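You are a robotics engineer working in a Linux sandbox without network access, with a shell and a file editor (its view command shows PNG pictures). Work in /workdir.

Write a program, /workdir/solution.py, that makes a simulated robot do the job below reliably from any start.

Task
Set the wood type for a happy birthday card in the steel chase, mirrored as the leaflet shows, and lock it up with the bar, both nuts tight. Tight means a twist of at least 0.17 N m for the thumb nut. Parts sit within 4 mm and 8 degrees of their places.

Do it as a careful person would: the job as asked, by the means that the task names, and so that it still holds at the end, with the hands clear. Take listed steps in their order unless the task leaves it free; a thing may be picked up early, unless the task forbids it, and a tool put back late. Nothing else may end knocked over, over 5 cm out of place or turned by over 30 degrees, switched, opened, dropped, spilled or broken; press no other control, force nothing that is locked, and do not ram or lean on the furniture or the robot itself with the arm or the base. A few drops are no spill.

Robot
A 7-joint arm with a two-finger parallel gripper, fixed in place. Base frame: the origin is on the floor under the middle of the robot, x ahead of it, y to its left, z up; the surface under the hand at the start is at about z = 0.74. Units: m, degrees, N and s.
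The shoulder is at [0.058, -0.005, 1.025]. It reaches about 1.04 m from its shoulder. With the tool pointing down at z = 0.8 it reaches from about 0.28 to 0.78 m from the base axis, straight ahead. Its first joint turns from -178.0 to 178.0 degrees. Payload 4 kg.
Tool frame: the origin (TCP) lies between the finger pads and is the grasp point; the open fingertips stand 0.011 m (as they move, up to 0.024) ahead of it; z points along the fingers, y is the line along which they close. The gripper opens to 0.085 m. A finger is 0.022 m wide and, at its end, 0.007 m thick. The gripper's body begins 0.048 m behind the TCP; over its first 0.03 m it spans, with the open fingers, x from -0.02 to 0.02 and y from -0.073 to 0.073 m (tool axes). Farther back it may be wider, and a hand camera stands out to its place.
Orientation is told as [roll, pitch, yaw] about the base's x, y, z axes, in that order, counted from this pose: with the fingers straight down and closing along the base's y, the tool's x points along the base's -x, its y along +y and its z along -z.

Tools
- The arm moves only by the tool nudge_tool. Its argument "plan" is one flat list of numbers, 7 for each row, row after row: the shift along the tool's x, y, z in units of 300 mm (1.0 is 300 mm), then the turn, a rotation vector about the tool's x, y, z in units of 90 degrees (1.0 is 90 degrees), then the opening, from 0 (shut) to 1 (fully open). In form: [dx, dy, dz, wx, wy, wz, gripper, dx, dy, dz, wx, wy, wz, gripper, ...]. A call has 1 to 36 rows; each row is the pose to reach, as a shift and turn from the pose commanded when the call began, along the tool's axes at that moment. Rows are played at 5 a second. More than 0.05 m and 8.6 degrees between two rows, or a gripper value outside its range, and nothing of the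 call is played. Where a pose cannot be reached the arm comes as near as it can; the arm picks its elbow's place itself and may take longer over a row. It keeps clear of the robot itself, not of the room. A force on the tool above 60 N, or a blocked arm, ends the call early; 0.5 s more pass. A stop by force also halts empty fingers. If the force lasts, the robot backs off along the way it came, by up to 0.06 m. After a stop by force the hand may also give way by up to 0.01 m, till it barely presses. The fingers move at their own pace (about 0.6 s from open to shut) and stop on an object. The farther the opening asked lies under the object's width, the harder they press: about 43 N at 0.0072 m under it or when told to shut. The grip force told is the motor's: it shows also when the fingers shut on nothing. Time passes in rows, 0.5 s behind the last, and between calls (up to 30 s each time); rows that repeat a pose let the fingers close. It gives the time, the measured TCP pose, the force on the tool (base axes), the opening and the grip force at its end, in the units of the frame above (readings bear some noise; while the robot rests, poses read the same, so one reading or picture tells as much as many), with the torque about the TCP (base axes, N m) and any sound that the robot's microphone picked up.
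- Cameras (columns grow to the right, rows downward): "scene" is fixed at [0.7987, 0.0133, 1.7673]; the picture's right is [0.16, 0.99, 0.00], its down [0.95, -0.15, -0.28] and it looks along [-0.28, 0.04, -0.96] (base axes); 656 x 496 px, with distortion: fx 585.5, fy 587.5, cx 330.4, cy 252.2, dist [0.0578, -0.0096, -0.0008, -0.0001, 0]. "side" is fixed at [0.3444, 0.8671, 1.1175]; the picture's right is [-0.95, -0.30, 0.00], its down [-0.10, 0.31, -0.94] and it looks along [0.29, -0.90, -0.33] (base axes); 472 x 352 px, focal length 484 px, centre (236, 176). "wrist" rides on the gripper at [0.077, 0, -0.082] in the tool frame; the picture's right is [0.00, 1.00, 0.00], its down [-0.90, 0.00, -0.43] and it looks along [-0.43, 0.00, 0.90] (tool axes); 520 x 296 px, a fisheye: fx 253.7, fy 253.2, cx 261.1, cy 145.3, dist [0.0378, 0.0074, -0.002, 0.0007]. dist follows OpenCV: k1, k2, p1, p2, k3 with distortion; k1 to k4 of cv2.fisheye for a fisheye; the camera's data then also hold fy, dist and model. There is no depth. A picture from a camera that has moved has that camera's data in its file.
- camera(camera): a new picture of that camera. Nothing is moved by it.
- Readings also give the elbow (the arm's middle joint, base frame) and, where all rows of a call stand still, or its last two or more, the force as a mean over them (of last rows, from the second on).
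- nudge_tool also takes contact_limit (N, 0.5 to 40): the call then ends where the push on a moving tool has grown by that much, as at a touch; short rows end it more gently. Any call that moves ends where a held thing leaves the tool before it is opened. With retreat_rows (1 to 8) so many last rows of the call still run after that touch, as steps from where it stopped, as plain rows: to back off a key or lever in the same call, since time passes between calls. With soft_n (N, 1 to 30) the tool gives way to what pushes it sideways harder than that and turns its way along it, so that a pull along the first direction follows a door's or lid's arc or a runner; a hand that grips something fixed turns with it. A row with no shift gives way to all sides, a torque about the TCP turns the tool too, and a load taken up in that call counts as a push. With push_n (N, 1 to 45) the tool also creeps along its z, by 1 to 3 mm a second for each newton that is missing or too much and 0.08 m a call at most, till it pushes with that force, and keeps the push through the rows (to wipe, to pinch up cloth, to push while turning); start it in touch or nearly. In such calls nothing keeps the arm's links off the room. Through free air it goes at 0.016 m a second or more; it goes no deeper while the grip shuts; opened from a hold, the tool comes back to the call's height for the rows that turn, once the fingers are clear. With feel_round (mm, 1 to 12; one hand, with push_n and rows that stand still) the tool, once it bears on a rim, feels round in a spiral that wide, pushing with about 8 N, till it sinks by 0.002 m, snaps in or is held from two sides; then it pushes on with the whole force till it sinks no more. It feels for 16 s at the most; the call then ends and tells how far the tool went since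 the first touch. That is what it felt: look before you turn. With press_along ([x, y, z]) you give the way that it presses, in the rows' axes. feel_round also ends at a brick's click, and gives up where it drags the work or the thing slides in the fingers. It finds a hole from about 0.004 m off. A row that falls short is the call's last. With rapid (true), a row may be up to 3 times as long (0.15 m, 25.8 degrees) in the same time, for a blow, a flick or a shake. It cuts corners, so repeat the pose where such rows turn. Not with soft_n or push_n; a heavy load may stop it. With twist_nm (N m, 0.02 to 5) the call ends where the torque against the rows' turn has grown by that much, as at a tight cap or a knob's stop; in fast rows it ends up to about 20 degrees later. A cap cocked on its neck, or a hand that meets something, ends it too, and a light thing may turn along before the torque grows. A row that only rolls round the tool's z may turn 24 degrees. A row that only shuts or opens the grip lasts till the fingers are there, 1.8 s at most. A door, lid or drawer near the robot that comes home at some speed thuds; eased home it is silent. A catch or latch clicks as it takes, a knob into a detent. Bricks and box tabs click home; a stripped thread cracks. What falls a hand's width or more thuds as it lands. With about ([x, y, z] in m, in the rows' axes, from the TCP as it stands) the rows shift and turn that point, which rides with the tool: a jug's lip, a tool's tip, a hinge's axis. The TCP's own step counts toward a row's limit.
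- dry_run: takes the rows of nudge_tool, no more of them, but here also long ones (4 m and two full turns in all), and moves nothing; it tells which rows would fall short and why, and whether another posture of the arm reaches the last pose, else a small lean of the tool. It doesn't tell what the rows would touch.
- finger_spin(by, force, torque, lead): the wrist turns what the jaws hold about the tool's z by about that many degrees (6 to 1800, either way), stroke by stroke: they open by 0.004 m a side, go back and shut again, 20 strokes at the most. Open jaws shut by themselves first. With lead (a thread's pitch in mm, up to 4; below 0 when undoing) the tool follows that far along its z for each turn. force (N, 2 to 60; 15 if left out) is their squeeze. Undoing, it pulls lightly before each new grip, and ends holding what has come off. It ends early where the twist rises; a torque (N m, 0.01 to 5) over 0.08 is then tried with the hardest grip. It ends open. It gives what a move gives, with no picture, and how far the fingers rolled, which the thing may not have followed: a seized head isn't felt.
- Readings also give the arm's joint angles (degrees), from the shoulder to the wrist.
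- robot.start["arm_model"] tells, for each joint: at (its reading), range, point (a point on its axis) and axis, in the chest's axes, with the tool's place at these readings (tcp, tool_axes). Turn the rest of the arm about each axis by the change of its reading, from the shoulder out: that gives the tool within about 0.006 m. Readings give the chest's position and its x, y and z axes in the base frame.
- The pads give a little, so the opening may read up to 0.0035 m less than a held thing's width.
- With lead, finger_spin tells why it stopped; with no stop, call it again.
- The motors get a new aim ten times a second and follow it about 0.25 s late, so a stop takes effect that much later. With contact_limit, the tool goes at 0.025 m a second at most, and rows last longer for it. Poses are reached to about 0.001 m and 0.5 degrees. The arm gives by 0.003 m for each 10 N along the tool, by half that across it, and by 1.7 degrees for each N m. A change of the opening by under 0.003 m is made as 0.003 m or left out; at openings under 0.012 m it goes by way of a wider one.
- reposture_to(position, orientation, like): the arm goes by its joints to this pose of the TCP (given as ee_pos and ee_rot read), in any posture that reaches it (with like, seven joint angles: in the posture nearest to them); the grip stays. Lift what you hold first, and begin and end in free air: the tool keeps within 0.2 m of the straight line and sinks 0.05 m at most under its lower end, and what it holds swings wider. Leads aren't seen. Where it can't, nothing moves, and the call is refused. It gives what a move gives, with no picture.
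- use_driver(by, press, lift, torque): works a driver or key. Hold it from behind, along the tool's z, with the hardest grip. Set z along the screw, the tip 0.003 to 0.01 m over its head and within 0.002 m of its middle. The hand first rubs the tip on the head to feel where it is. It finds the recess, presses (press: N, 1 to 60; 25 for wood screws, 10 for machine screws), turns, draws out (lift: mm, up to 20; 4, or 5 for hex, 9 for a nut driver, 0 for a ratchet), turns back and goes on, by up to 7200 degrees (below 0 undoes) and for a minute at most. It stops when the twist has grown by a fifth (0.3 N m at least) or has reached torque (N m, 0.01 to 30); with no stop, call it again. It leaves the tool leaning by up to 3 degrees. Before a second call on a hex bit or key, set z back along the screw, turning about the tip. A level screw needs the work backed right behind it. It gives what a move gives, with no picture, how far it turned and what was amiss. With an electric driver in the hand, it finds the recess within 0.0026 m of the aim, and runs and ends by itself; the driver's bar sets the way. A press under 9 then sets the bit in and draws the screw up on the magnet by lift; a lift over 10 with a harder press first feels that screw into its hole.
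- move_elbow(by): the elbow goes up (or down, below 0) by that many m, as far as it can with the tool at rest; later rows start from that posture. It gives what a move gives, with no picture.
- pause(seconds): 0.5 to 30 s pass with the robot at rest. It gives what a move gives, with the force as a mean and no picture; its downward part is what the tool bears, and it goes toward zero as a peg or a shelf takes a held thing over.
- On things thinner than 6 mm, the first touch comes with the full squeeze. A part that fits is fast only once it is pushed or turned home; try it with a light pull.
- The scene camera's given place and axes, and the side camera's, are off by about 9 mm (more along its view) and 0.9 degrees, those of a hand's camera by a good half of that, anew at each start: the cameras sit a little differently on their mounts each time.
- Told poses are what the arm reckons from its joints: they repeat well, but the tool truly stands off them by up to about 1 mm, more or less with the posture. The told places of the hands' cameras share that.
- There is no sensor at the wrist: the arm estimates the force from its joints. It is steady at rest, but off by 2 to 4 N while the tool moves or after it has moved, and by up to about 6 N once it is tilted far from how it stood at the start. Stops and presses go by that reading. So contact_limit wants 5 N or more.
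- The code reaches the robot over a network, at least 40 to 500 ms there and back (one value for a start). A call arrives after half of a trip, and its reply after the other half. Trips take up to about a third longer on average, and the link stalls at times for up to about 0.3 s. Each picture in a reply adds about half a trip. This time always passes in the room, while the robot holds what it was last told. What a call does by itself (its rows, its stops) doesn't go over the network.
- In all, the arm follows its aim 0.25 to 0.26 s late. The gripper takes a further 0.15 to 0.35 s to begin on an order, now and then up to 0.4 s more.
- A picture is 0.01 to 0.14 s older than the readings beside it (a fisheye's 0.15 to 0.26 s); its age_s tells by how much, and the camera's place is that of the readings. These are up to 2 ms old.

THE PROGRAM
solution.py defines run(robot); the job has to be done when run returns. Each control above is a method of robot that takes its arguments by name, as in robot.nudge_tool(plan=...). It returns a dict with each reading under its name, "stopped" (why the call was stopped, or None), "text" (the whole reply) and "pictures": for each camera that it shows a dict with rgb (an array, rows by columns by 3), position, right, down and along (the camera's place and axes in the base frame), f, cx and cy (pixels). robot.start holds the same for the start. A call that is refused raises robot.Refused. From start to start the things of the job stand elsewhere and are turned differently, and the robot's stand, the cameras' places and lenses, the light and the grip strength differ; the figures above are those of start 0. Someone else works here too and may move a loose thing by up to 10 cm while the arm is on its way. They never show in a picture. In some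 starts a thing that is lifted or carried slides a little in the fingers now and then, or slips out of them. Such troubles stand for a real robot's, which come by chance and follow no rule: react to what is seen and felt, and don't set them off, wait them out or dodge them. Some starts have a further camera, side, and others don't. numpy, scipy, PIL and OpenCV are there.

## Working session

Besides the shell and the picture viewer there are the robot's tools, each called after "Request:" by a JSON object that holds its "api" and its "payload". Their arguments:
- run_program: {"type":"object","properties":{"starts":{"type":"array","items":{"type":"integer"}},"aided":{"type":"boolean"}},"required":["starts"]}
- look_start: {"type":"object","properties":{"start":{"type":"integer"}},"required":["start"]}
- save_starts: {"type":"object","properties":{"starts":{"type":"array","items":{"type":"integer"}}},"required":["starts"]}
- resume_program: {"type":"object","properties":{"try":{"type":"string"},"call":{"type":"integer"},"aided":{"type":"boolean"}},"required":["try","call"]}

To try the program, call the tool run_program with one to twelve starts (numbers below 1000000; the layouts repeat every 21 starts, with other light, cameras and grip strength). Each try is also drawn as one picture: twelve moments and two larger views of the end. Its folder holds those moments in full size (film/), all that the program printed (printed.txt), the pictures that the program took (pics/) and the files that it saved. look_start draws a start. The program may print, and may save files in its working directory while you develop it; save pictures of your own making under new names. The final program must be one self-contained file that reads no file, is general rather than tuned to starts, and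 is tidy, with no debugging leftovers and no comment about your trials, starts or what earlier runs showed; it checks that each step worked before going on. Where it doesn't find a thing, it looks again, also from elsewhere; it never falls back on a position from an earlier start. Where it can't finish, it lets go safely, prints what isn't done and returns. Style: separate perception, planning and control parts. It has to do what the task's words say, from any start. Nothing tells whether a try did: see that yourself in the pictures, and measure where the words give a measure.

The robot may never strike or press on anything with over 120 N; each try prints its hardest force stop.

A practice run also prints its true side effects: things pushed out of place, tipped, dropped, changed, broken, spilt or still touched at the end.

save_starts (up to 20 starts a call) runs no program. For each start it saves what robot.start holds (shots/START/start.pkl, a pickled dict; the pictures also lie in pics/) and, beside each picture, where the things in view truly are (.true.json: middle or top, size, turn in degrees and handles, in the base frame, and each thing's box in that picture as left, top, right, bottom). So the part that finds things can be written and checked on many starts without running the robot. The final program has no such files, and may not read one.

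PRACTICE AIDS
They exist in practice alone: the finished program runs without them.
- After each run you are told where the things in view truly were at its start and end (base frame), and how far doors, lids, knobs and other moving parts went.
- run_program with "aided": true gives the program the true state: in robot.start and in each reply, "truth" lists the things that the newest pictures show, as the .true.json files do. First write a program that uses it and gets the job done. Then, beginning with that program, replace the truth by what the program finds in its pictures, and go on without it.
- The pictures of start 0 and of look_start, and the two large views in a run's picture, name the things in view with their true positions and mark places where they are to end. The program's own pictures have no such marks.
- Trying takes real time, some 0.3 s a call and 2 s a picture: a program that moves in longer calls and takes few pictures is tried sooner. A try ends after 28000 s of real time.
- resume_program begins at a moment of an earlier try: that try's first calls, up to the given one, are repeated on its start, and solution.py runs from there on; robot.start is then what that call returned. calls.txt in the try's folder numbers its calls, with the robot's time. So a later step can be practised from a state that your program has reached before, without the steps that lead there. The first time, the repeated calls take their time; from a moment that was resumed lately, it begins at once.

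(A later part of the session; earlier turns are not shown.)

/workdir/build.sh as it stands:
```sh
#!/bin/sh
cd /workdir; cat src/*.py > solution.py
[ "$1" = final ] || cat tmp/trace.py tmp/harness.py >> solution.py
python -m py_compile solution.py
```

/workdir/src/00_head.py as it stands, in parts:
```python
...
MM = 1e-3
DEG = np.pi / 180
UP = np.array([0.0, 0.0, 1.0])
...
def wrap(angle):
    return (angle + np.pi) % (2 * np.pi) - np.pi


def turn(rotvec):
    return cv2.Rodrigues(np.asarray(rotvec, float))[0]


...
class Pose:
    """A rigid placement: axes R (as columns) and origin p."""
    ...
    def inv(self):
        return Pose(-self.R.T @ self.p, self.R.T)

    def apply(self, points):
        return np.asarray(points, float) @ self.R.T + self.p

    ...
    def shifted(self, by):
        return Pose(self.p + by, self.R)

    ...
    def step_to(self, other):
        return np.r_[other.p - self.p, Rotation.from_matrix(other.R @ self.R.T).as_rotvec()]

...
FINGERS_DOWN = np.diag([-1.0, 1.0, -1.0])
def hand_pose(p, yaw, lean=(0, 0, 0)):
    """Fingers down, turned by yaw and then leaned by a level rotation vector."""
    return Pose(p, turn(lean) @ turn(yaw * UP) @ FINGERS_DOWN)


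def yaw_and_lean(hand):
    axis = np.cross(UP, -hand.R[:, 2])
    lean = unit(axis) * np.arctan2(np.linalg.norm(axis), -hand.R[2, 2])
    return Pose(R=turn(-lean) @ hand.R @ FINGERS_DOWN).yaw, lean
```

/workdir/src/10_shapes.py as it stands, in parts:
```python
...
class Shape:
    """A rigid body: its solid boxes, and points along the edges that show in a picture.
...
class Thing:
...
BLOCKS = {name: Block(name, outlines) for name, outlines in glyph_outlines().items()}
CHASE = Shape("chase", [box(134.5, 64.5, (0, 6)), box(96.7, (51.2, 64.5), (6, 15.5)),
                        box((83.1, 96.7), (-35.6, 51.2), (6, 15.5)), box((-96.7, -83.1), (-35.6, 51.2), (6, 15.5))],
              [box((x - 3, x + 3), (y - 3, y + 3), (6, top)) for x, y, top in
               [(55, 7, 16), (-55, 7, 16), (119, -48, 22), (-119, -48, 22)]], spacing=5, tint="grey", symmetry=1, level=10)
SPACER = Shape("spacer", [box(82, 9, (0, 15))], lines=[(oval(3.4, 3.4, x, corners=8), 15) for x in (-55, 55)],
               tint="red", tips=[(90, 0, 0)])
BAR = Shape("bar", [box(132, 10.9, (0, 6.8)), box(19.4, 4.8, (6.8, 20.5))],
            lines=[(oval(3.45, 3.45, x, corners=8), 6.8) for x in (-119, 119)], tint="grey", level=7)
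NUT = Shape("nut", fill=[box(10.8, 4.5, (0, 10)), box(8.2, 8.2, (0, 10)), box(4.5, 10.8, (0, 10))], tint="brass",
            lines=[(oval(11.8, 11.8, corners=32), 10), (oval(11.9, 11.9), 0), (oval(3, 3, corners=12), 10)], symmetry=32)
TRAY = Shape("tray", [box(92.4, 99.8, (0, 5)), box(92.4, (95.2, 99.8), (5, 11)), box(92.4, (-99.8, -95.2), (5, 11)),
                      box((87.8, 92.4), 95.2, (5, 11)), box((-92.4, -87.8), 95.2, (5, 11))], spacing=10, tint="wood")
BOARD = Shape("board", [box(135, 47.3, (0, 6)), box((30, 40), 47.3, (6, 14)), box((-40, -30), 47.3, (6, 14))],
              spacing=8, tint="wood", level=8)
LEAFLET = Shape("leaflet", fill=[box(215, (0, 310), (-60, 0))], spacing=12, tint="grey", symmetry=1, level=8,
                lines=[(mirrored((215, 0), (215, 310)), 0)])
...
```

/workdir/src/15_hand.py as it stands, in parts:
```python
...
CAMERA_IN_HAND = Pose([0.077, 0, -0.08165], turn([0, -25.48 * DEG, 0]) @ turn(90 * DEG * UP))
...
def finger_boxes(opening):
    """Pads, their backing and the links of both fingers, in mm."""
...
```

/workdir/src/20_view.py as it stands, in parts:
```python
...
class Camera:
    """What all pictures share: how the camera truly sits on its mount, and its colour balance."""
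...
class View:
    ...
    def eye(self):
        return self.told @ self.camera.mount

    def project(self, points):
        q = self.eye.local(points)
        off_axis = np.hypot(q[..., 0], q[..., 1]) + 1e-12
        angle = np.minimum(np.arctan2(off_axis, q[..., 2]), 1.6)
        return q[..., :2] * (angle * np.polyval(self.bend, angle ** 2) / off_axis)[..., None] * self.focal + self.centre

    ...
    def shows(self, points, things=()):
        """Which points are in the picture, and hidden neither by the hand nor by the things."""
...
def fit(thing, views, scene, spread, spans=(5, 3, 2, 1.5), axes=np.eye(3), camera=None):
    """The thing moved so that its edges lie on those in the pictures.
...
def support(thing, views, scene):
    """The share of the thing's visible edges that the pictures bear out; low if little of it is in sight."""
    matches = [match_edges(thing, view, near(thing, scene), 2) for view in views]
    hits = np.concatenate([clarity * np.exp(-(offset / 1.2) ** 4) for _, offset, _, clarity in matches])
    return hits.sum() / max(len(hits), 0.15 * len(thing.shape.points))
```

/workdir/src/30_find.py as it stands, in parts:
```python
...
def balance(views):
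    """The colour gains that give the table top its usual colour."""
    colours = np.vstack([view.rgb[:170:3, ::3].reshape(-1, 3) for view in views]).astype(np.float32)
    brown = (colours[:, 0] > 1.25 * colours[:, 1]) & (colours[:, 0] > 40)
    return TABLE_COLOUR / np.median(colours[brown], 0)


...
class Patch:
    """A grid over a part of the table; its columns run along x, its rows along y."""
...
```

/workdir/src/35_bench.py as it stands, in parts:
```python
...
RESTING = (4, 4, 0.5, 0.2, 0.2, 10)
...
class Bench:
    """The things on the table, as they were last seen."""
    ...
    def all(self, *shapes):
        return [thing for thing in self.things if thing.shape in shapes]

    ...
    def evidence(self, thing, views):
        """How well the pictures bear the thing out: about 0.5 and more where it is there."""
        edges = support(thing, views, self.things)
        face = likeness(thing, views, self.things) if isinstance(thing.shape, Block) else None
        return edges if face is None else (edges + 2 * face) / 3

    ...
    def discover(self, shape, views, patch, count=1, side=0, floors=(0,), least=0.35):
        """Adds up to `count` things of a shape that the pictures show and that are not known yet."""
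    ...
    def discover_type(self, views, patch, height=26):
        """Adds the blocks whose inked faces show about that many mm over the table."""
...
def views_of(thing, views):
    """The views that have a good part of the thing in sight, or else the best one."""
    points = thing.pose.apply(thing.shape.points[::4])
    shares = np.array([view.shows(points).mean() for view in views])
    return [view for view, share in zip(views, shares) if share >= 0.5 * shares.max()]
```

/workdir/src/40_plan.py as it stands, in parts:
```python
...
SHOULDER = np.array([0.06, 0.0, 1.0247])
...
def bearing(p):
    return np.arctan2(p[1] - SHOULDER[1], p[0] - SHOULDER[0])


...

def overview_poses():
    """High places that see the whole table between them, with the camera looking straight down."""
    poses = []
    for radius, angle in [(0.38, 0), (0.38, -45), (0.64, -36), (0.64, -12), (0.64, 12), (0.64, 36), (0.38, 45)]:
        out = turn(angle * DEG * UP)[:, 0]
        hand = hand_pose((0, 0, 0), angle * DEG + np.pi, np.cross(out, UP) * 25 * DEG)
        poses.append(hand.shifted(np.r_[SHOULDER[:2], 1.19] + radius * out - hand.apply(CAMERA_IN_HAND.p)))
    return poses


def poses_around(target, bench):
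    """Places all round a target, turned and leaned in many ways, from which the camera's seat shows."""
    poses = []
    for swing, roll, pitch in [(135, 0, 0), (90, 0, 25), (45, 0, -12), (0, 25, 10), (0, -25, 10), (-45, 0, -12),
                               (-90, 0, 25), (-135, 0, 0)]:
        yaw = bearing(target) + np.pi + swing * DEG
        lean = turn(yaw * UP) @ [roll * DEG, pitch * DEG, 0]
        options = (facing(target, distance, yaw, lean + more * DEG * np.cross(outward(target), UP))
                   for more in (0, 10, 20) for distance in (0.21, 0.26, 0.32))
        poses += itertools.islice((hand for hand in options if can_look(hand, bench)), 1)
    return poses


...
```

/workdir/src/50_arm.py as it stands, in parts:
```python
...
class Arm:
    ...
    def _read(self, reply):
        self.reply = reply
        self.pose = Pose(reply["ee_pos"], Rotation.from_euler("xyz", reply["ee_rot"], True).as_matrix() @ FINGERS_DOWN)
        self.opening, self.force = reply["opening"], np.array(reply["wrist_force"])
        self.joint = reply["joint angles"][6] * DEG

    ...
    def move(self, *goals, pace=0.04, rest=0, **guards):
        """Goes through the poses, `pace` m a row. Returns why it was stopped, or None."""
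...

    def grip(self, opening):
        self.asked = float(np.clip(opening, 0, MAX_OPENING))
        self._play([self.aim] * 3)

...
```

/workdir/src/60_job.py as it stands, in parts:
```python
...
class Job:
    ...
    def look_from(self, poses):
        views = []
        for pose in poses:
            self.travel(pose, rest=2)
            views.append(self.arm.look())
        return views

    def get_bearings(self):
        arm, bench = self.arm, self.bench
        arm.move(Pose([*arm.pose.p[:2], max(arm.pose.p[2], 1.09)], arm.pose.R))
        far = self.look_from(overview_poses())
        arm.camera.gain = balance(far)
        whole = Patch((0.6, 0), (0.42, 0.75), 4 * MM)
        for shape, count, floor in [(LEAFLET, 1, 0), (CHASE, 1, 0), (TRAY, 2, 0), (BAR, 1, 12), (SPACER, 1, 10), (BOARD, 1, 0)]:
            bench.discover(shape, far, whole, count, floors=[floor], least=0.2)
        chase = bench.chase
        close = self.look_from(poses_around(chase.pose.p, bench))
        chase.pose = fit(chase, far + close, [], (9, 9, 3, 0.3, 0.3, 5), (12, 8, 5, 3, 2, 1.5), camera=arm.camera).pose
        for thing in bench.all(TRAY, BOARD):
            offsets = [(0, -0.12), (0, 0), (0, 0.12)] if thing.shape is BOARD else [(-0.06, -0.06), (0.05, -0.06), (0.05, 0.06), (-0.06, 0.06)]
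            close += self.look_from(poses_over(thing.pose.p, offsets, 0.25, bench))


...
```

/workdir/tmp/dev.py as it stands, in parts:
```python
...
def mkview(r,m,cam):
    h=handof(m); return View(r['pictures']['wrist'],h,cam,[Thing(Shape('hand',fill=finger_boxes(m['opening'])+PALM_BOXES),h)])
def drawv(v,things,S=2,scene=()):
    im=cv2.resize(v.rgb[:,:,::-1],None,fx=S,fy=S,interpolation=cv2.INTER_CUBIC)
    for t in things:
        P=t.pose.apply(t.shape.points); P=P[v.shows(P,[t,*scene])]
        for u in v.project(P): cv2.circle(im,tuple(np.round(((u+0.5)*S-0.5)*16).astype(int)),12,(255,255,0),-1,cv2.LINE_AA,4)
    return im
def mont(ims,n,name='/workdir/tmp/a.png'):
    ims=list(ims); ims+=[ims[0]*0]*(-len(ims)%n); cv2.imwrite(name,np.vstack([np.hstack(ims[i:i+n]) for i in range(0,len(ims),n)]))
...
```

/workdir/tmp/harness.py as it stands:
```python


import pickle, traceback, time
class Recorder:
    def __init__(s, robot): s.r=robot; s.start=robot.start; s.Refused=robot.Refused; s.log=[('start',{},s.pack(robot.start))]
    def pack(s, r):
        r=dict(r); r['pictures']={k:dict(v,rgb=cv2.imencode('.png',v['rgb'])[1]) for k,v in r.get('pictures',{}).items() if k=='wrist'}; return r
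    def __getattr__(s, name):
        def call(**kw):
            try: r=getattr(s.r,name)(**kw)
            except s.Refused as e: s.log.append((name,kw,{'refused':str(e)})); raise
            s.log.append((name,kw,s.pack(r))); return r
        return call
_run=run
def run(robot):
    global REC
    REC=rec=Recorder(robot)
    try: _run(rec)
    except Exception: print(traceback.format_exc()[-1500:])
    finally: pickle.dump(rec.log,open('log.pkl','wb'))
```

```bash
cd /workdir; cat > tmp/t.py <<'E'
import pickle
for s in [32,22]:
    L=pickle.load(open(f'runs/009_start{s}/log.pkl','rb'))
    for l in L: print(l[2]['joint angles'],l[2]['elbow'],l[2]['ee_pos'],l[2]["joints allow a turn about the tool's z of"],l[2]['time_s'])
r=pickle.load(open('shots/11/start.pkl','rb')); print(r['joint angles'],r['elbow']); print(r['arm_model'])
E
python tmp/t.py
```

```text
[45.8, -19.9, 31.3, 122.0, 20.3, 52.0, -23.0] [-0.033, -0.1049, 1.4221] [0.3841, -0.0004, 1.063] [190.0, -260.0] 7.9
[24.5, -24.9, 40.4, 121.9, 31.0, 57.3, -36.2] [-0.0951, -0.078, 1.4079] [0.3079, -0.2082, 1.0638] [170.0, -260.0] 10.9
[106.7, -33.1, 119.7, 80.5, 39.3, 59.7, -26.3] [0.1389, -0.2113, 1.3801] [0.5502, -0.3549, 1.0624] [170.0, -220.0] 14.4
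[129.0, -34.1, 116.1, 81.1, 42.0, 60.7, -27.6] [0.2171, -0.1699, 1.3771] [0.6498, -0.1257, 1.0636] [170.0, -220.0] 17.1
[152.2, -36.0, 112.5, 80.7, 45.3, 62.6, -30.1] [0.2812, -0.101, 1.369] [0.6514, 0.1262, 1.0631] [170.0, -220.0] 19.9
[175.3, -37.2, 110.1, 80.5, 47.0, 63.8, -30.8] [0.3101, -0.0061, 1.3631] [0.5493, 0.3551, 1.0632] [140.0, -220.0] 22.6
[114.0, -28.9, 43.7, 122.0, 36.9, 61.3, -43.0] [0.1472, -0.1791, 1.3952] [0.309, 0.2085, 1.0641] [200.0, -260.0] 25.6
[0.9, -14.8, 1.2, 120.9, 0.0, 48.9, 0.0] [-0.0471, -0.007, 1.4321] [0.3852, -0.0002, 1.0638] [70.0, -260.0] 7.9
[-12.6, -16.5, 20.1, 121.4, 10.6, 49.7, -11.7] [-0.0561, 0.02, 1.4291] [0.3095, -0.209, 1.0626] [0.0, -260.0] 10.8
[-19.4, 24.3, 25.7, 79.5, -14.7, 53.9, 10.9] [0.224, -0.0641, 1.4069] [0.5497, -0.3563, 1.0634] [210.0, -210.0] 13.7
[-1.1, 23.4, 16.8, 79.5, -9.8, 53.2, 7.1] [0.2281, -0.009, 1.41] [0.6508, -0.1249, 1.064] [210.0, -210.0] 16.3
[18.3, 23.0, 9.7, 79.8, -5.5, 52.3, 4.3] [0.219, 0.0471, 1.4122] [0.6508, 0.1255, 1.0632] [210.0, -210.0] 19.0
[36.0, 23.4, 0.5, 78.5, -0.7, 53.3, 0.6] [0.1979, 0.0941, 1.4109] [0.5492, 0.3555, 1.0648] [210.0, -210.0] 21.7
[37.8, -14.9, -1.2, 121.4, -0.8, 48.4, 1.2] [-0.022, -0.0709, 1.4313] [0.3092, 0.2079, 1.0621] [200.0, -260.0] 24.5
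[-10.2, 19.6, -46.5, 102.2, 15.8, 64.9, 138.6] [0.194, -0.0321, 1.423]
{'at': [-10.23, 19.65, -46.5, 102.24, 15.77, 64.91, 138.57], 'range': [[-175.0, 175.0], [-126.0, 126.0], [-175.0, 175.0], [2.0, 145.0], [-175.0, 175.0], [-117.0, 117.0], [-175.0, 175.0]], 'point': [[0.06, 0.0, -0.1284], [0.059, -0.0053, 0.0], [0.1275, -0.0241, 0.1981], [0.1936, -0.0316, 0.3978], [0.3317, 0.0981, 0.3106], [0.4035, 0.1616, 0.2655], [0.4034, 0.1612, 0.0981]], 'axis': [[0.0, 0.0, 1.0], [0.1775, 0.9841, 0.0], [-0.3309, 0.0597, -0.9418], [-0.5501, 0.7987, 0.2439], [-0.6792, -0.5978, 0.4258], [-0.6615, 0.75, -0.002], [0.0001, 0.0028, 1.0]], 'slides': [False, False, False, False, False, False, False], 'tcp': [0.4034, 0.1608, -0.044], 'tool_axes': [[-1.0, 0.0004, 0.0001], [0.0004, 1.0, -0.0028], [-0.0001, -0.0028, -1.0]]}
```

```bash
cd /workdir; python - <<'E'
s=open('src/40_plan.py').read()
a=s.index('def overview_poses'); b=s.index('def poses_around')
s=s[:a]+'''def overview_poses():
    """High places that see the whole table between them."""
    poses = []
    for radius, angle, lean in [(0.48, 0, 8), (0.48, -42, 8), (0.66, -34, 22), (0.66, -11, 22), (0.66, 11, 22),
                                (0.66, 34, 22), (0.48, 42, 8)]:
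        out = turn(angle * DEG * UP)[:, 0]
        hand = hand_pose((0, 0, 0), angle * DEG + np.pi, np.cross(out, UP) * lean * DEG)
        poses.append(hand.shifted(np.r_[SHOULDER[:2], 1.18] + radius * out - hand.apply(CAMERA_IN_HAND.p)))
    return poses


'''+s[b:]
open('src/40_plan.py','w').write(s)
s=open('src/50_arm.py').read()
s=s.replace('''    def grip(self''','''    def straighten(self, goal):
        """Goes up, and then by the joints to a high pose, with the elbow over the line from shoulder to hand."""
        self.move(hand_pose([*self.pose.p[:2], max(self.pose.p[2], goal.p[2] + 0.02)], *yaw_and_lean(self.pose)))
        angles = Rotation.from_matrix(goal.R @ FINGERS_DOWN).as_euler("xyz", True)
        try:
            self._read(self.robot.reposture_to(position=goal.p.tolist(), orientation=angles.tolist(),
                                               like=[float(bearing(goal.p) / DEG), 10, 0, 100, 0, 60, 0]))
        except self.robot.Refused:
            return
        self.aim = self.pose

    def grip(self''')
open('src/50_arm.py','w').write(s)
s=open('src/60_job.py').read()
a=s.index('        arm.move(Pose([*arm'); b=s.index('        for thing in bench.all(TRAY')
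s=s[:a]+'''        arm.straighten(overview_poses()[0])
        far = self.look_from(overview_poses())
        arm.camera.gain = balance(far)
        whole = Patch((0.6, 0), (0.42, 0.75), 4 * MM)
        for shape in (LEAFLET, CHASE):
            bench.discover(shape, far, whole, least=0.2)
        chase = bench.chase
        close = self.look_from(poses_around(chase.pose.p, bench))
        chase.pose = fit(chase, far + close, [], (9, 9, 3, 0.3, 0.3, 5), (12, 8, 5, 3, 2, 1.5), camera=arm.camera).pose
        bench.table = chase.pose.p[2]
        for shape, count in [(TRAY, 2), (BOARD, 1)]:
            bench.discover(shape, far, whole, count, least=0.2)
'''+s[b:]
open('src/60_job.py','w').write(s)
E
cat > tmp/trace.py <<'E'
E
./build.sh
```

```text
(no output)
```

Request:
{"api": "run_program", "payload": {"starts": [51,53,60,47,50], "aided": true}}

```text
start 51: the program ran to its end; ended at 94 s after 54 calls; force stops 0; side effects: none; picture: runs/011_start51/film.png
truly, at the start (base frame, m): type chase middle [0.517, -0.03, 0.751], turned -42.0 degrees; daisy block middle [0.65, 0.277, 0.757], turned -87.0 degrees; letter h block middle [0.59, 0.173, 0.757], turned -89.0 degrees; letter a block middle [0.65, 0.225, 0.757], turned -92.0 degrees; letter p block middle [0.59, 0.277, 0.757], turned -93.0 degrees; letter p block middle [0.715, -0.38, 0.757], turned -46.0 degrees; letter y block middle [0.65, 0.173, 0.757], turned -90.0 degrees; daisy block middle [0.648, -0.297, 0.757], turned -79.0 degrees; letter b block middle [0.641, -0.42, 0.757], turned 110.0 degrees; letter i block middle [0.774, 0.177, 0.746], turned 178.0 degrees; letter r block middle [0.59, -0.309, 0.757], turned -78.0 degrees; letter t block middle [0.71, 0.225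, 0.757], turned -93.0 degrees; letter h block middle [0.659, -0.348, 0.757], turned -77.0 degrees; letter d block middle [0.59, 0.225, 0.757], turned -91.0 degrees; letter a block middle [0.6, -0.36, 0.757], turned -76.0 degrees; letter y block middle [0.707, -0.285, 0.757], turned -80.0 degrees
truly, at the end (base frame, m): type chase middle [0.517, -0.03, 0.751], turned -42.0 degrees; daisy block middle [0.65, 0.277, 0.757], turned -87.0 degrees; letter h block middle [0.59, 0.173, 0.757], turned -89.0 degrees; letter a block middle [0.65, 0.225, 0.757], turned -92.0 degrees; letter p block middle [0.59, 0.277, 0.757], turned -93.0 degrees; letter p block middle [0.715, -0.38, 0.757], turned -46.0 degrees; letter y block middle [0.65, 0.173, 0.757], turned -90.0 degrees; daisy block middle [0.648, -0.297, 0.757], turned -79.0 degrees; letter b block middle [0.641, -0.42, 0.757], turned 110.0 degrees; letter i block middle [0.774, 0.177, 0.746], turned 178.0 degrees; letter r block middle [0.59, -0.309, 0.757], turned -78.0 degrees; letter t block middle [0.71, 0.225, 0.757], turned -93.0 degrees; letter h block middle [0.659, -0.348, 0.757], turned -77.0 degrees; letter d block middle [0.59, 0.225, 0.757], turned -91.0 degrees; letter a block middle [0.6, -0.36, 0.757], turned -76.0 degrees; letter y block middle [0.707, -0.285, 0.757], turned -80.0 degrees

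start 53: the program ran to its end; ended at 83 s after 54 calls; force stops 0; side effects: none; picture: runs/011_start53/film.png
truly, at the start (base frame, m): type chase middle [0.524, 0.145, 0.751], turned 10.0 degrees; daisy block middle [0.65, 0.427, 0.757], turned -87.0 degrees; letter h block middle [0.59, 0.323, 0.757], turned -89.0 degrees; letter a block middle [0.65, 0.375, 0.757], turned -92.0 degrees; letter p block middle [0.59, 0.427, 0.757], turned -93.0 degrees; letter p block middle [0.716, -0.235, 0.757], turned -109.0 degrees; letter y block middle [0.538, 0.278, 0.752], turned -156.0 degrees; daisy block middle [0.65, -0.123, 0.757], turned -90.0 degrees; letter b block middle [0.575, -0.224, 0.757], turned -107.0 degrees; letter i block middle [0.642, 0.254, 0.746], turned -146.0 degrees; letter r block middle [0.573, -0.15, 0.757], turned -16.0 degrees; letter t block middle [0.71, 0.375, 0.757], turned -93.0 degrees; letter h block middle [0.623, -0.17, 0.757], turned -136.0 degrees; letter d block middle [0.729, 0.326, 0.757], turned 160.0 degrees; letter a block middle [0.628, -0.062, 0.752], turned -86.0 degrees; letter y block middle [0.728, -0.111, 0.757], turned -155.0 degrees
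truly, at the end (base frame, m): type chase middle [0.524, 0.145, 0.751], turned 10.0 degrees; daisy block middle [0.65, 0.427, 0.757], turned -87.0 degrees; letter h block middle [0.59, 0.323, 0.757], turned -89.0 degrees; letter a block middle [0.65, 0.375, 0.757], turned -92.0 degrees; letter p block middle [0.59, 0.427, 0.757], turned -93.0 degrees; letter p block middle [0.716, -0.235, 0.757], turned -109.0 degrees; letter y block middle [0.538, 0.278, 0.752], turned -156.0 degrees; daisy block middle [0.65, -0.123, 0.757], turned -90.0 degrees; letter b block middle [0.575, -0.224, 0.757], turned -107.0 degrees; letter i block middle [0.642, 0.254, 0.746], turned -146.0 degrees; letter r block middle [0.573, -0.15, 0.757], turned -16.0 degrees; letter t block middle [0.71, 0.375, 0.757], turned -93.0 degrees; letter h block middle [0.623, -0.17, 0.757], turned -136.0 degrees; letter d block middle [0.729, 0.326, 0.757], turned 160.0 degrees; letter a block middle [0.628, -0.062, 0.752], turned -86.0 degrees; letter y block middle [0.728, -0.111, 0.757], turned -155.0 degrees

start 60: the program ran to its end; ended at 86 s after 54 calls; force stops 0; side effects: none; picture: runs/011_start60/film.png
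truly, at the start (base frame, m): type chase middle [0.708, -0.056, 0.751], turned 82.0 degrees; daisy block middle [0.65, -0.377, 0.757], turned 93.0 degrees; letter h block middle [0.71, -0.273, 0.757], turned 91.0 degrees; letter a block middle [0.65, -0.325, 0.757], turned 88.0 degrees; letter p block middle [0.71, -0.377, 0.757], turned 87.0 degrees; letter p block middle [0.632, 0.278, 0.757], turned 95.0 degrees; letter y block middle [0.65, -0.273, 0.757], turned 90.0 degrees; daisy block middle [0.647, 0.175, 0.757], turned 98.0 degrees; letter b block middle [0.691, 0.286, 0.757], turned 96.0 degrees; letter i block middle [0.59, -0.273, 0.757], turned 89.0 degrees; letter r block middle [0.652, 0.214, 0.757], turned -79.0 degrees; letter t block middle [0.59, -0.325, 0.757], turned 87.0 degrees; letter h block middle [0.555, 0.272, 0.757], turned -143.0 degrees; letter d block middle [0.71, -0.325, 0.757], turned 89.0 degrees; letter a block middle [0.699, 0.235, 0.757], turned 101.0 degrees; letter y block middle [0.57, 0.153, 0.757], turned -7.0 degrees
truly, at the end (base frame, m): type chase middle [0.708, -0.056, 0.751], turned 82.0 degrees; daisy block middle [0.65, -0.377, 0.757], turned 93.0 degrees; letter h block middle [0.71, -0.273, 0.757], turned 91.0 degrees; letter a block middle [0.65, -0.325, 0.757], turned 88.0 degrees; letter p block middle [0.71, -0.377, 0.757], turned 87.0 degrees; letter p block middle [0.632, 0.278, 0.757], turned 95.0 degrees; letter y block middle [0.65, -0.273, 0.757], turned 90.0 degrees; daisy block middle [0.647, 0.175, 0.757], turned 98.0 degrees; letter b block middle [0.691, 0.286, 0.757], turned 96.0 degrees; letter i block middle [0.59, -0.273, 0.757], turned 89.0 degrees; letter r block middle [0.652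, 0.214, 0.757], turned -79.0 degrees; letter t block middle [0.59, -0.325, 0.757], turned 87.0 degrees; letter h block middle [0.555, 0.272, 0.757], turned -143.0 degrees; letter d block middle [0.71, -0.325, 0.757], turned 89.0 degrees; letter a block middle [0.699, 0.235, 0.757], turned 101.0 degrees; letter y block middle [0.57, 0.153, 0.757], turned -7.0 degrees

start 47: the program ran to its end; ended at 96 s after 54 calls; force stops 0; side effects: none; picture: runs/011_start47/film.png
truly, at the start (base frame, m): type chase middle [0.585, 0.16, 0.751], turned -103.0 degrees; daisy block middle [0.65, 0.477, 0.757], turned -87.0 degrees; letter h block middle [0.59, 0.373, 0.757], turned -89.0 degrees; letter a block middle [0.65, 0.425, 0.757], turned -92.0 degrees; letter p block middle [0.59, 0.477, 0.757], turned -93.0 degrees; letter p block middle [0.641, -0.206, 0.757], turned -91.0 degrees; letter y block middle [0.642, 0.36, 0.757], turned -122.0 degrees; daisy block middle [0.638, -0.102, 0.757], turned -88.0 degrees; letter b block middle [0.715, -0.212, 0.757], turned -112.0 degrees; letter i block middle [0.721, 0.359, 0.757], turned 99.0 degrees; letter r block middle [0.594, -0.225, 0.757], turned 176.0 degrees; letter t block middle [0.71, 0.425, 0.757], turned -93.0 degrees; letter h block middle [0.651, -0.152, 0.757], turned -174.0 degrees; letter d block middle [0.574, 0.425, 0.757], turned -142.0 degrees; letter a block middle [0.589, -0.145, 0.757], turned 108.0 degrees; letter y block middle [0.698, -0.101, 0.757], turned -89.0 degrees
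truly, at the end (base frame, m): type chase middle [0.585, 0.16, 0.751], turned -103.0 degrees; daisy block middle [0.65, 0.477, 0.757], turned -87.0 degrees; letter h block middle [0.59, 0.373, 0.757], turned -89.0 degrees; letter a block middle [0.65, 0.425, 0.757], turned -92.0 degrees; letter p block middle [0.59, 0.477, 0.757], turned -93.0 degrees; letter p block middle [0.641, -0.206, 0.757], turned -91.0 degrees; letter y block middle [0.642, 0.36, 0.757], turned -122.0 degrees; daisy block middle [0.638, -0.102, 0.757], turned -88.0 degrees; letter b block middle [0.715, -0.212, 0.757], turned -112.0 degrees; letter i block middle [0.721, 0.359, 0.757], turned 99.0 degrees; letter r block middle [0.594, -0.225, 0.757], turned 176.0 degrees; letter t block middle [0.71, 0.425, 0.757], turned -93.0 degrees; letter h block middle [0.651, -0.152, 0.757], turned -174.0 degrees; letter d block middle [0.574, 0.425, 0.757], turned -142.0 degrees; letter a block middle [0.589, -0.145, 0.757], turned 108.0 degrees; letter y block middle [0.698, -0.101, 0.757], turned -89.0 degrees

start 50: the program ran to its end; ended at 105 s after 54 calls; force stops 0; side effects: none; picture: runs/011_start50/film.png
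truly, at the start (base frame, m): type chase middle [0.542, 0.014, 0.751], turned -82.0 degrees; daisy block middle [0.65, 0.327, 0.757], turned -87.0 degrees; letter h block middle [0.59, 0.223, 0.757], turned -89.0 degrees; letter a block middle [0.65, 0.275, 0.757], turned -92.0 degrees; letter p block middle [0.59, 0.327, 0.757], turned -93.0 degrees; letter p block middle [0.649, -0.334, 0.757], turned -91.0 degrees; letter y block middle [0.65, 0.223, 0.757], turned -90.0 degrees; daisy block middle [0.63, -0.215, 0.757], turned -3.0 degrees; letter b block middle [0.59, -0.322, 0.757], turned -78.0 degrees; letter i block middle [0.71, 0.223, 0.757], turned -91.0 degrees; letter r block middle [0.586, -0.231, 0.757], turned -87.0 degrees; letter t block middle [0.71, 0.275, 0.757], turned -93.0 degrees; letter h block middle [0.647, -0.282, 0.757], turned -86.0 degrees; letter d block middle [0.59, 0.275, 0.757], turned -91.0 degrees; letter a block middle [0.587, -0.283, 0.757], turned -85.0 degrees; letter y block middle [0.709, -0.237, 0.757], turned 111.0 degrees
truly, at the end (base frame, m): type chase middle [0.542, 0.014, 0.751], turned -82.0 degrees; daisy block middle [0.65, 0.327, 0.757], turned -87.0 degrees; letter h block middle [0.59, 0.223, 0.757], turned -89.0 degrees; letter a block middle [0.65, 0.275, 0.757], turned -92.0 degrees; letter p block middle [0.59, 0.327, 0.757], turned -93.0 degrees; letter p block middle [0.649, -0.334, 0.757], turned -91.0 degrees; letter y block middle [0.65, 0.223, 0.757], turned -90.0 degrees; daisy block middle [0.63, -0.215, 0.757], turned -3.0 degrees; letter b block middle [0.59, -0.322, 0.757], turned -78.0 degrees; letter i block middle [0.71, 0.223, 0.757], turned -91.0 degrees; letter r block middle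 [0.586, -0.231, 0.757], turned -87.0 degrees; letter t block middle [0.71, 0.275, 0.757], turned -93.0 degrees; letter h block middle [0.647, -0.282, 0.757], turned -86.0 degrees; letter d block middle [0.59, 0.275, 0.757], turned -91.0 degrees; letter a block middle [0.587, -0.283, 0.757], turned -85.0 degrees; letter y block middle [0.709, -0.237, 0.757], turned 111.0 degrees
```

```bash
cd /workdir; cat >> tmp/dev.py <<'E'
def loadlog(d):
    log=pickle.load(open(f'/workdir/runs/{d}/log.pkl','rb'))
    return log
def unpack(r):
    r=dict(r); r['pictures']={k:dict(v,rgb=cv2.imdecode(v['rgb'],1)) for k,v in r.get('pictures',{}).items()}; return r
def logviews(log,cam):
    V=[];m=None
    for i,(name,kw,r) in enumerate(log):
        if name=='camera': v=mkview(unpack(r),m,cam); v.truth=r.get('truth',[]); v.call=i; V.append(v)
        elif 'ee_pos' in r: m=r
    return V
class EndOfLog(BaseException): pass
class Replay:
    class Refused(Exception): pass
    def __init__(s,log,upto=10**9): s.log=log; s.i=0; s.start=unpack(log[0][2]); s.upto=upto; s.warned=False
    def __getattr__(s,name):
        def call(**kw):
            s.i+=1
            if s.i>=min(len(s.log),s.upto): raise EndOfLog
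            n,k,r=s.log[s.i]
            if n!=name: print('diverged at',s.i,n,name); raise EndOfLog
            if 'refused' in r: raise s.Refused(r['refused'])
            return unpack(r)
        return call
def truthname(t): return {'daisy':'*','chase':'chase'}.get(t['name'].split()[0] if 'daisy' in t['name'] else t['name'].split()[-1], t['name'].split()[1].upper())
def compare(things,V):
    T={(t['name'],tuple(t['centre'])):t for v in V for t in v.truth}.values(); out=[];used=set()
    for t in T:
        if 'chase' in t['name']: continue
        c=[x for x in things if isinstance(x.shape,Block) and np.linalg.norm(x.middle-t['centre'])<0.008]
        if not c: out.append('MISS '+truthname(t)); continue
        x=c[0]; used.add(id(x)); e=(x.middle-t['centre'])/MM; dy=wrap(x.pose.yaw-t['yaw']*DEG)/DEG
        if x.shape.reversible or t['tilt']: dy=(dy+90)%180-90
        if x.shape.name!=truthname(t) or abs(e).max()>1.3 or abs(dy)>1.5: out.append('%s~%s %s %.1f'%(truthname(t),x.shape.name,e.round(1),dy))
    return out,[x.shape.name for x in things if isinstance(x.shape,Block) and id(x) not in used]
E
cat > tmp/t.py <<'E'
exec(open('/workdir/tmp/dev.py').read())
for s in [51,53,60,47,50]:
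    log=loadlog(f'011_start{s}'); cam=Camera(); V=logviews(log,cam); far=V[:7]; cam.gain=balance(far); b=Bench(); t0=time.time()
    whole = Patch((0.6, 0), (0.42, 0.75), 4 * MM)
    for shape in (LEAFLET, CHASE): b.discover(shape, far, whole, least=0.2)
    ch=b.chase; ch.pose = fit(ch, V[:15], [], (9, 9, 3, 0.3, 0.3, 5), (12, 8, 5, 3, 2, 1.5), camera=cam).pose; b.table=ch.pose.p[2]
    print(s,len(V),'chase',ch.pose.p*1e3,round(ch.pose.yaw/DEG,1),'tilt %.2f'%(ch.pose.tilt/DEG),'mount',Pose().step_to(cam.mount)/np.repeat([MM,DEG],3),'sup',np.array([support(ch,[v],[]) for v in V[7:15]]), 'j3',max(abs(r['joint angles'][2]) for n,k,r in log[3:] if 'joint angles' in r))
    pad=Thing(Shape('p',finger_boxes(0.0853)[0::4],finger_boxes(0.0853)[1:4]+finger_boxes(0.0853)[5:],spacing=2),Pose()); o=[]
    for v in V[8:14:2]:
        r=v.riders; v.riders=[]; h=Pose(v.hand.p,v.told.R@CAMERA_IN_HAND.R.T); pad.pose=h; o.append((h.inv()@fit(pad,[v],[],(2,2,2,.1,.1,.1),(3,2,1.5)).pose).p/MM); v.riders=r
    print('  pads',np.array(o).tolist().__repr__()[:0],*o)
    for shape, count in [(TRAY, 2), (BOARD, 1)]: b.discover(shape, far, whole, count, least=0.2)
    for t in b.all(TRAY,BOARD): t.pose=fit(t,views_of(t,V),b.things,RESTING).pose
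    for shape in (BAR,SPACER): b.discover(shape, V, whole, floors=[10], least=0.2)
    t1=time.time(); P=Patch((0.65,b.all(TRAY)[0].pose.p[1]/2+b.all(TRAY)[1].pose.p[1]/2),(0.2,0.45),1.3*MM)
    b.discover_type(V[7:],P); t2=time.time(); b.discover(NUT,V[7:],P,2,floors=[3]); t3=time.time()
    print('  ',compare(b.things,V),'times %.1f %.1f %.1f'%(t1-t0,t2-t1,t3-t2))
    print('  ',' '.join('%s:%.2f'%(t.shape.name,b.evidence(t,views_of(t,V[7:])))+('' if t.pose.tilt<DEG else '(t%.0f)'%(t.pose.tilt/DEG)) for t in b.things), [(t.pose.p*1e3).round(1).tolist() for t in b.all(NUT,BAR,SPACER)])
    pickle.dump(([(t.shape.name,t.pose.p,t.pose.R) for t in b.things],cam.mount.p,cam.mount.R,cam.gain,b.table),open(f'tmp/state{s}.pkl','wb'))
E
python tmp/t.py
```

```text
51 26 chase [517.64 -29.84 739.55] -42.1 tilt 0.07 mount [ 0.93  3.28  0.3  -0.64  0.63 -0.69] sup [0.88 0.9  0.73 0.83 0.83 0.85 0.77 0.85] j3 48.0
  pads  [-0.24  0.05 -0.07] [1.81 0.03 0.06] [ 1.88  0.01 -0.03]
   (['MISS *', 'H~H [-0.3 -0.2 -2.8] -0.3', 'A~A [-0.1 -0.1 -2.8] -0.5', 'P~P [-0.1  0.1 -3.2] 0.1', 'P~P [ 0.5 -0.6 -1.9] 0.9', 'Y~Y [-0.1  0.  -2.2] -0.1', '*~* [ 0.5 -0.1 -1.7] 0.1', 'B~B [-0.3 -0.1 -2.3] 0.4', 'MISS I', 'R~R [-0.4 -0.  -2.3] 0.3', 'T~T [-0.   0.1 -2.6] -0.0', 'H~H [-0.2 -0.  -2.1] 0.4', 'D~D [-0.  -0.1 -3.2] -0.2', 'A~A [-0.1  0.  -2.2] 0.6', 'Y~Y [ 0.1 -0.1 -2. ] 1.0'], ['E', 'L']) times 12.0 14.5 1.4
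   leaflet:0.36(t60) chase:0.79 tray:0.76 tray:0.76 board:0.65 bar:0.57(t2) spacer:0.70(t1) D:0.80 A:0.80 P:0.80 H:0.78 T:0.78 H:0.77 A:0.76 Y:0.75 R:0.75 B:0.72 P:0.71 Y:0.71 E:0.70 L:0.66 *:0.66 nut:0.65(t15) nut:0.67 [[775.2, -173.5, 751.4], [741.2, 54.1, 751.8], [703.9, 92.9, 742.3], [706.2, -166.2, 745.3]]
53 26 chase [523.79 144.88 739.49] 10.3 tilt 0.17 mount [-4.05  3.09 -2.64 -0.    0.44 -0.27] sup [0.87 0.87 0.78 0.69 0.82 0.75 0.86 0.86] j3 39.0
  pads  [-0.45  0.36  0.07] [-0.4   0.38  0.08] [-0.36  0.43  0.04]
   (['*~* [-0.2 -0.2 -1.9] 0.1', 'H~H [-0.3 -0.1 -2. ] 0.0', 'A~A [-0.2 -0.2 -2. ] -0.2', 'P~P [-0.3 -0.2 -2.4] 0.4', 'P~P [-0.4 -0.3 -2. ] -0.1', 'MISS Y', '*~* [-0.3 -0.  -1.7] -0.0', 'B~B [-0.3 -0.2 -1.8] -0.1', 'MISS I', 'R~R [-0.4 -0.3 -2.5] -0.9', 'T~T [-0.1 -0.2 -1.9] 0.2', 'H~H [-0.3 -0.2 -1.7] -0.3', 'D~D [-0.  -0.  -2.5] 0.1', 'MISS A', 'Y~Y [-0.3  0.1 -1.8] 0.2'], ['E', 'L']) times 9.6 10.9 1.4
   leaflet:0.25(t60) chase:0.79 tray:0.77 tray:0.80 board:0.62 bar:0.65 spacer:0.78 D:0.84 E:0.83 A:0.81 T:0.81 P:0.80 H:0.80 H:0.78 R:0.78 L:0.78 Y:0.78 *:0.77 P:0.77 B:0.75 *:0.71 nut:0.74 nut:0.66(t10) [[772.6, 99.9, 753.0], [714.7, 99.9, 753.1], [699.8, 223.8, 745.3], [685.4, -40.0, 742.1]]
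60 26 chase [708.37 -56.49 739.97] 82.1 tilt 0.09 mount [ 1.33  1.22 -0.85 -0.16 -0.08 -0.39] sup [0.92 0.85 0.87 0.92 0.76 0.86 0.9  0.84] j3 36.4
  pads  [-0.14  0.22  0.05] [-0.07  0.18 -0.13] [-0.13  0.17  0.03]
   (['*~* [ 0.2 -0.4 -1.3] -0.1', 'H~H [ 0.4 -0.4 -2.2] 0.1', 'A~A [ 0.3 -0.5 -1.5] 0.4', 'P~P [ 0.2 -0.3 -1.8] 0.1', '*~* [ 0.  -0.3 -1.6] 0.4', 'B~B [ 0.7  0.4 -1.9] 0.4', 'H~H [ 0.2 -0.4 -1.3] -0.3', 'D~D [ 0.2 -0.2 -1.9] -0.2', 'A~A [ 0.1 -0.4 -2.2] -0.2', 'Y~Y [ 0.8 -0.7 -1.4] 0.3'], ['E', 'L']) times 8.3 10.3 1.1
   leaflet:0.41(t60) chase:0.82 tray:0.87 tray:0.84 board:0.74 bar:0.68(t5) spacer:0.80 H:0.85 I:0.82 T:0.82 E:0.82 A:0.80 Y:0.80 A:0.80 D:0.79 B:0.77 *:0.77 Y:0.76 L:0.76 P:0.75 H:0.75 P:0.74 *:0.71 R:0.69 nut:0.75 nut:0.78 [[515.2, -104.3, 752.5], [585.2, -50.3, 753.6], [583.2, 64.8, 745.7], [583.3, -165.3, 745.8]]
47 26 chase [585.21 159.68 739.92] -102.9 tilt 0.04 mount [ 0.   -4.37 -4.67 -0.27  0.17 -0.14] sup [0.9  0.85 0.84 0.9  0.89 0.85 0.95 0.89] j3 37.3
  pads  [-0.16  0.09  0.25] [-0.17  0.05  0.25] [-0.08  0.13  0.24]
   (['P~P [-0.2 -0.3 -1.4] -0.6', '*~* [-0.3 -0.1 -1.4] -0.5', 'H~H [ 0.2  0.3 -1.5] 0.1'], ['E', 'L']) times 8.6 12.5 1.0
   leaflet:0.43(t60) chase:0.85 tray:0.86 tray:0.86 board:0.78 bar:0.75(t5) spacer:0.88 E:0.85 A:0.85 T:0.85 P:0.83 I:0.83 H:0.83 *:0.82 A:0.82 Y:0.80 H:0.79 P:0.79 L:0.79 R:0.78 *:0.77 Y:0.77 D:0.77 B:0.76 nut:0.83 nut:0.46 [[789.1, 223.3, 751.1], [715.2, 150.3, 753.7], [717.2, 265.4, 745.9], [751.0, 11.1, 740.0]]
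50 26 chase [542.21  14.37 740.24] -82.0 tilt 0.08 mount [ 0.67  6.3  -0.46 -0.43  0.24 -0.2 ] sup [0.9  0.93 0.85 0.84 0.96 0.9  0.92 0.92] j3 44.5
  pads  [-0.09 -0.1  -0.09] [-0.13 -0.07 -0.11] [ 0.06 -0.04 -0.04]
   (['*~* [ 0.6  0.4 -1.5] -89.7'], ['E', 'L']) times 8.1 11.8 1.1
   leaflet:0.12(t60) chase:0.86 tray:0.84 tray:0.87 board:0.76 bar:0.76 spacer:0.86(t9) I:0.85 E:0.85 T:0.84 D:0.83 A:0.83 Y:0.81 H:0.81 P:0.80 P:0.80 *:0.80 Y:0.79 A:0.79 B:0.79 R:0.78 L:0.76 H:0.75 *:0.69 nut:0.85 nut:0.83 [[773.1, 0.6, 754.0], [690.3, 105.3, 747.0], [717.2, 115.4, 746.1], [717.1, -114.6, 746.4]]
```

```bash
cd /workdir; cat >> tmp/dev.py <<'E'
SH={s.name:s for s in [*BLOCKS.values(),CHASE,TRAY,BOARD,BAR,SPACER,NUT,LEAFLET]}
def state(s):
    th,p,R,g,tb=pickle.load(open(f'/workdir/tmp/state{s}.pkl','rb')); cam=Camera(); cam.mount=Pose(p,R); cam.gain=g; b=Bench(); b.table=tb
    b.things=[Thing(SH[n],Pose(p,R)) for n,p,R in th]; return cam,b,logviews(loadlog(f'011_start{s}'),cam)
def crop(v,X,things=(),half=32,S=4):
    u=v.project(np.array(X,float)); im=drawv(v,things,S); im=cv2.copyMakeBorder(im,*[400]*4,cv2.BORDER_CONSTANT); c=np.clip((u*S+400).astype(int),200,[im.shape[1]-200,im.shape[0]-200])
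    return im[c[1]-half*S:c[1]+half*S,c[0]-half*S:c[0]+half*S]
def bestviews(V,X,n):
    X=np.array(X,float); return sorted([v for v in V if v.shows(X[None])[0]],key=lambda v:np.linalg.norm(v.eye.p-X))[:n]
E
cat > tmp/t.py <<'E'
exec(open('/workdir/tmp/dev.py').read())
ims=[]
for s,X in [(51,(0.65,0.277,0.76)),(51,(0.774,0.177,0.746)),(53,(0.642,0.254,0.746)),(53,(0.538,0.278,0.752)),(47,(0.751,0.011,0.745))]:
    cam,b,V=state(s); vs=bestviews(V,X,6); ims+=[crop(v,X) for v in vs]+[np.zeros((256,256,3),np.uint8)]*(6-len(vs))
mont(ims,6)
E
python tmp/t.py
```

```text
(no output)
```

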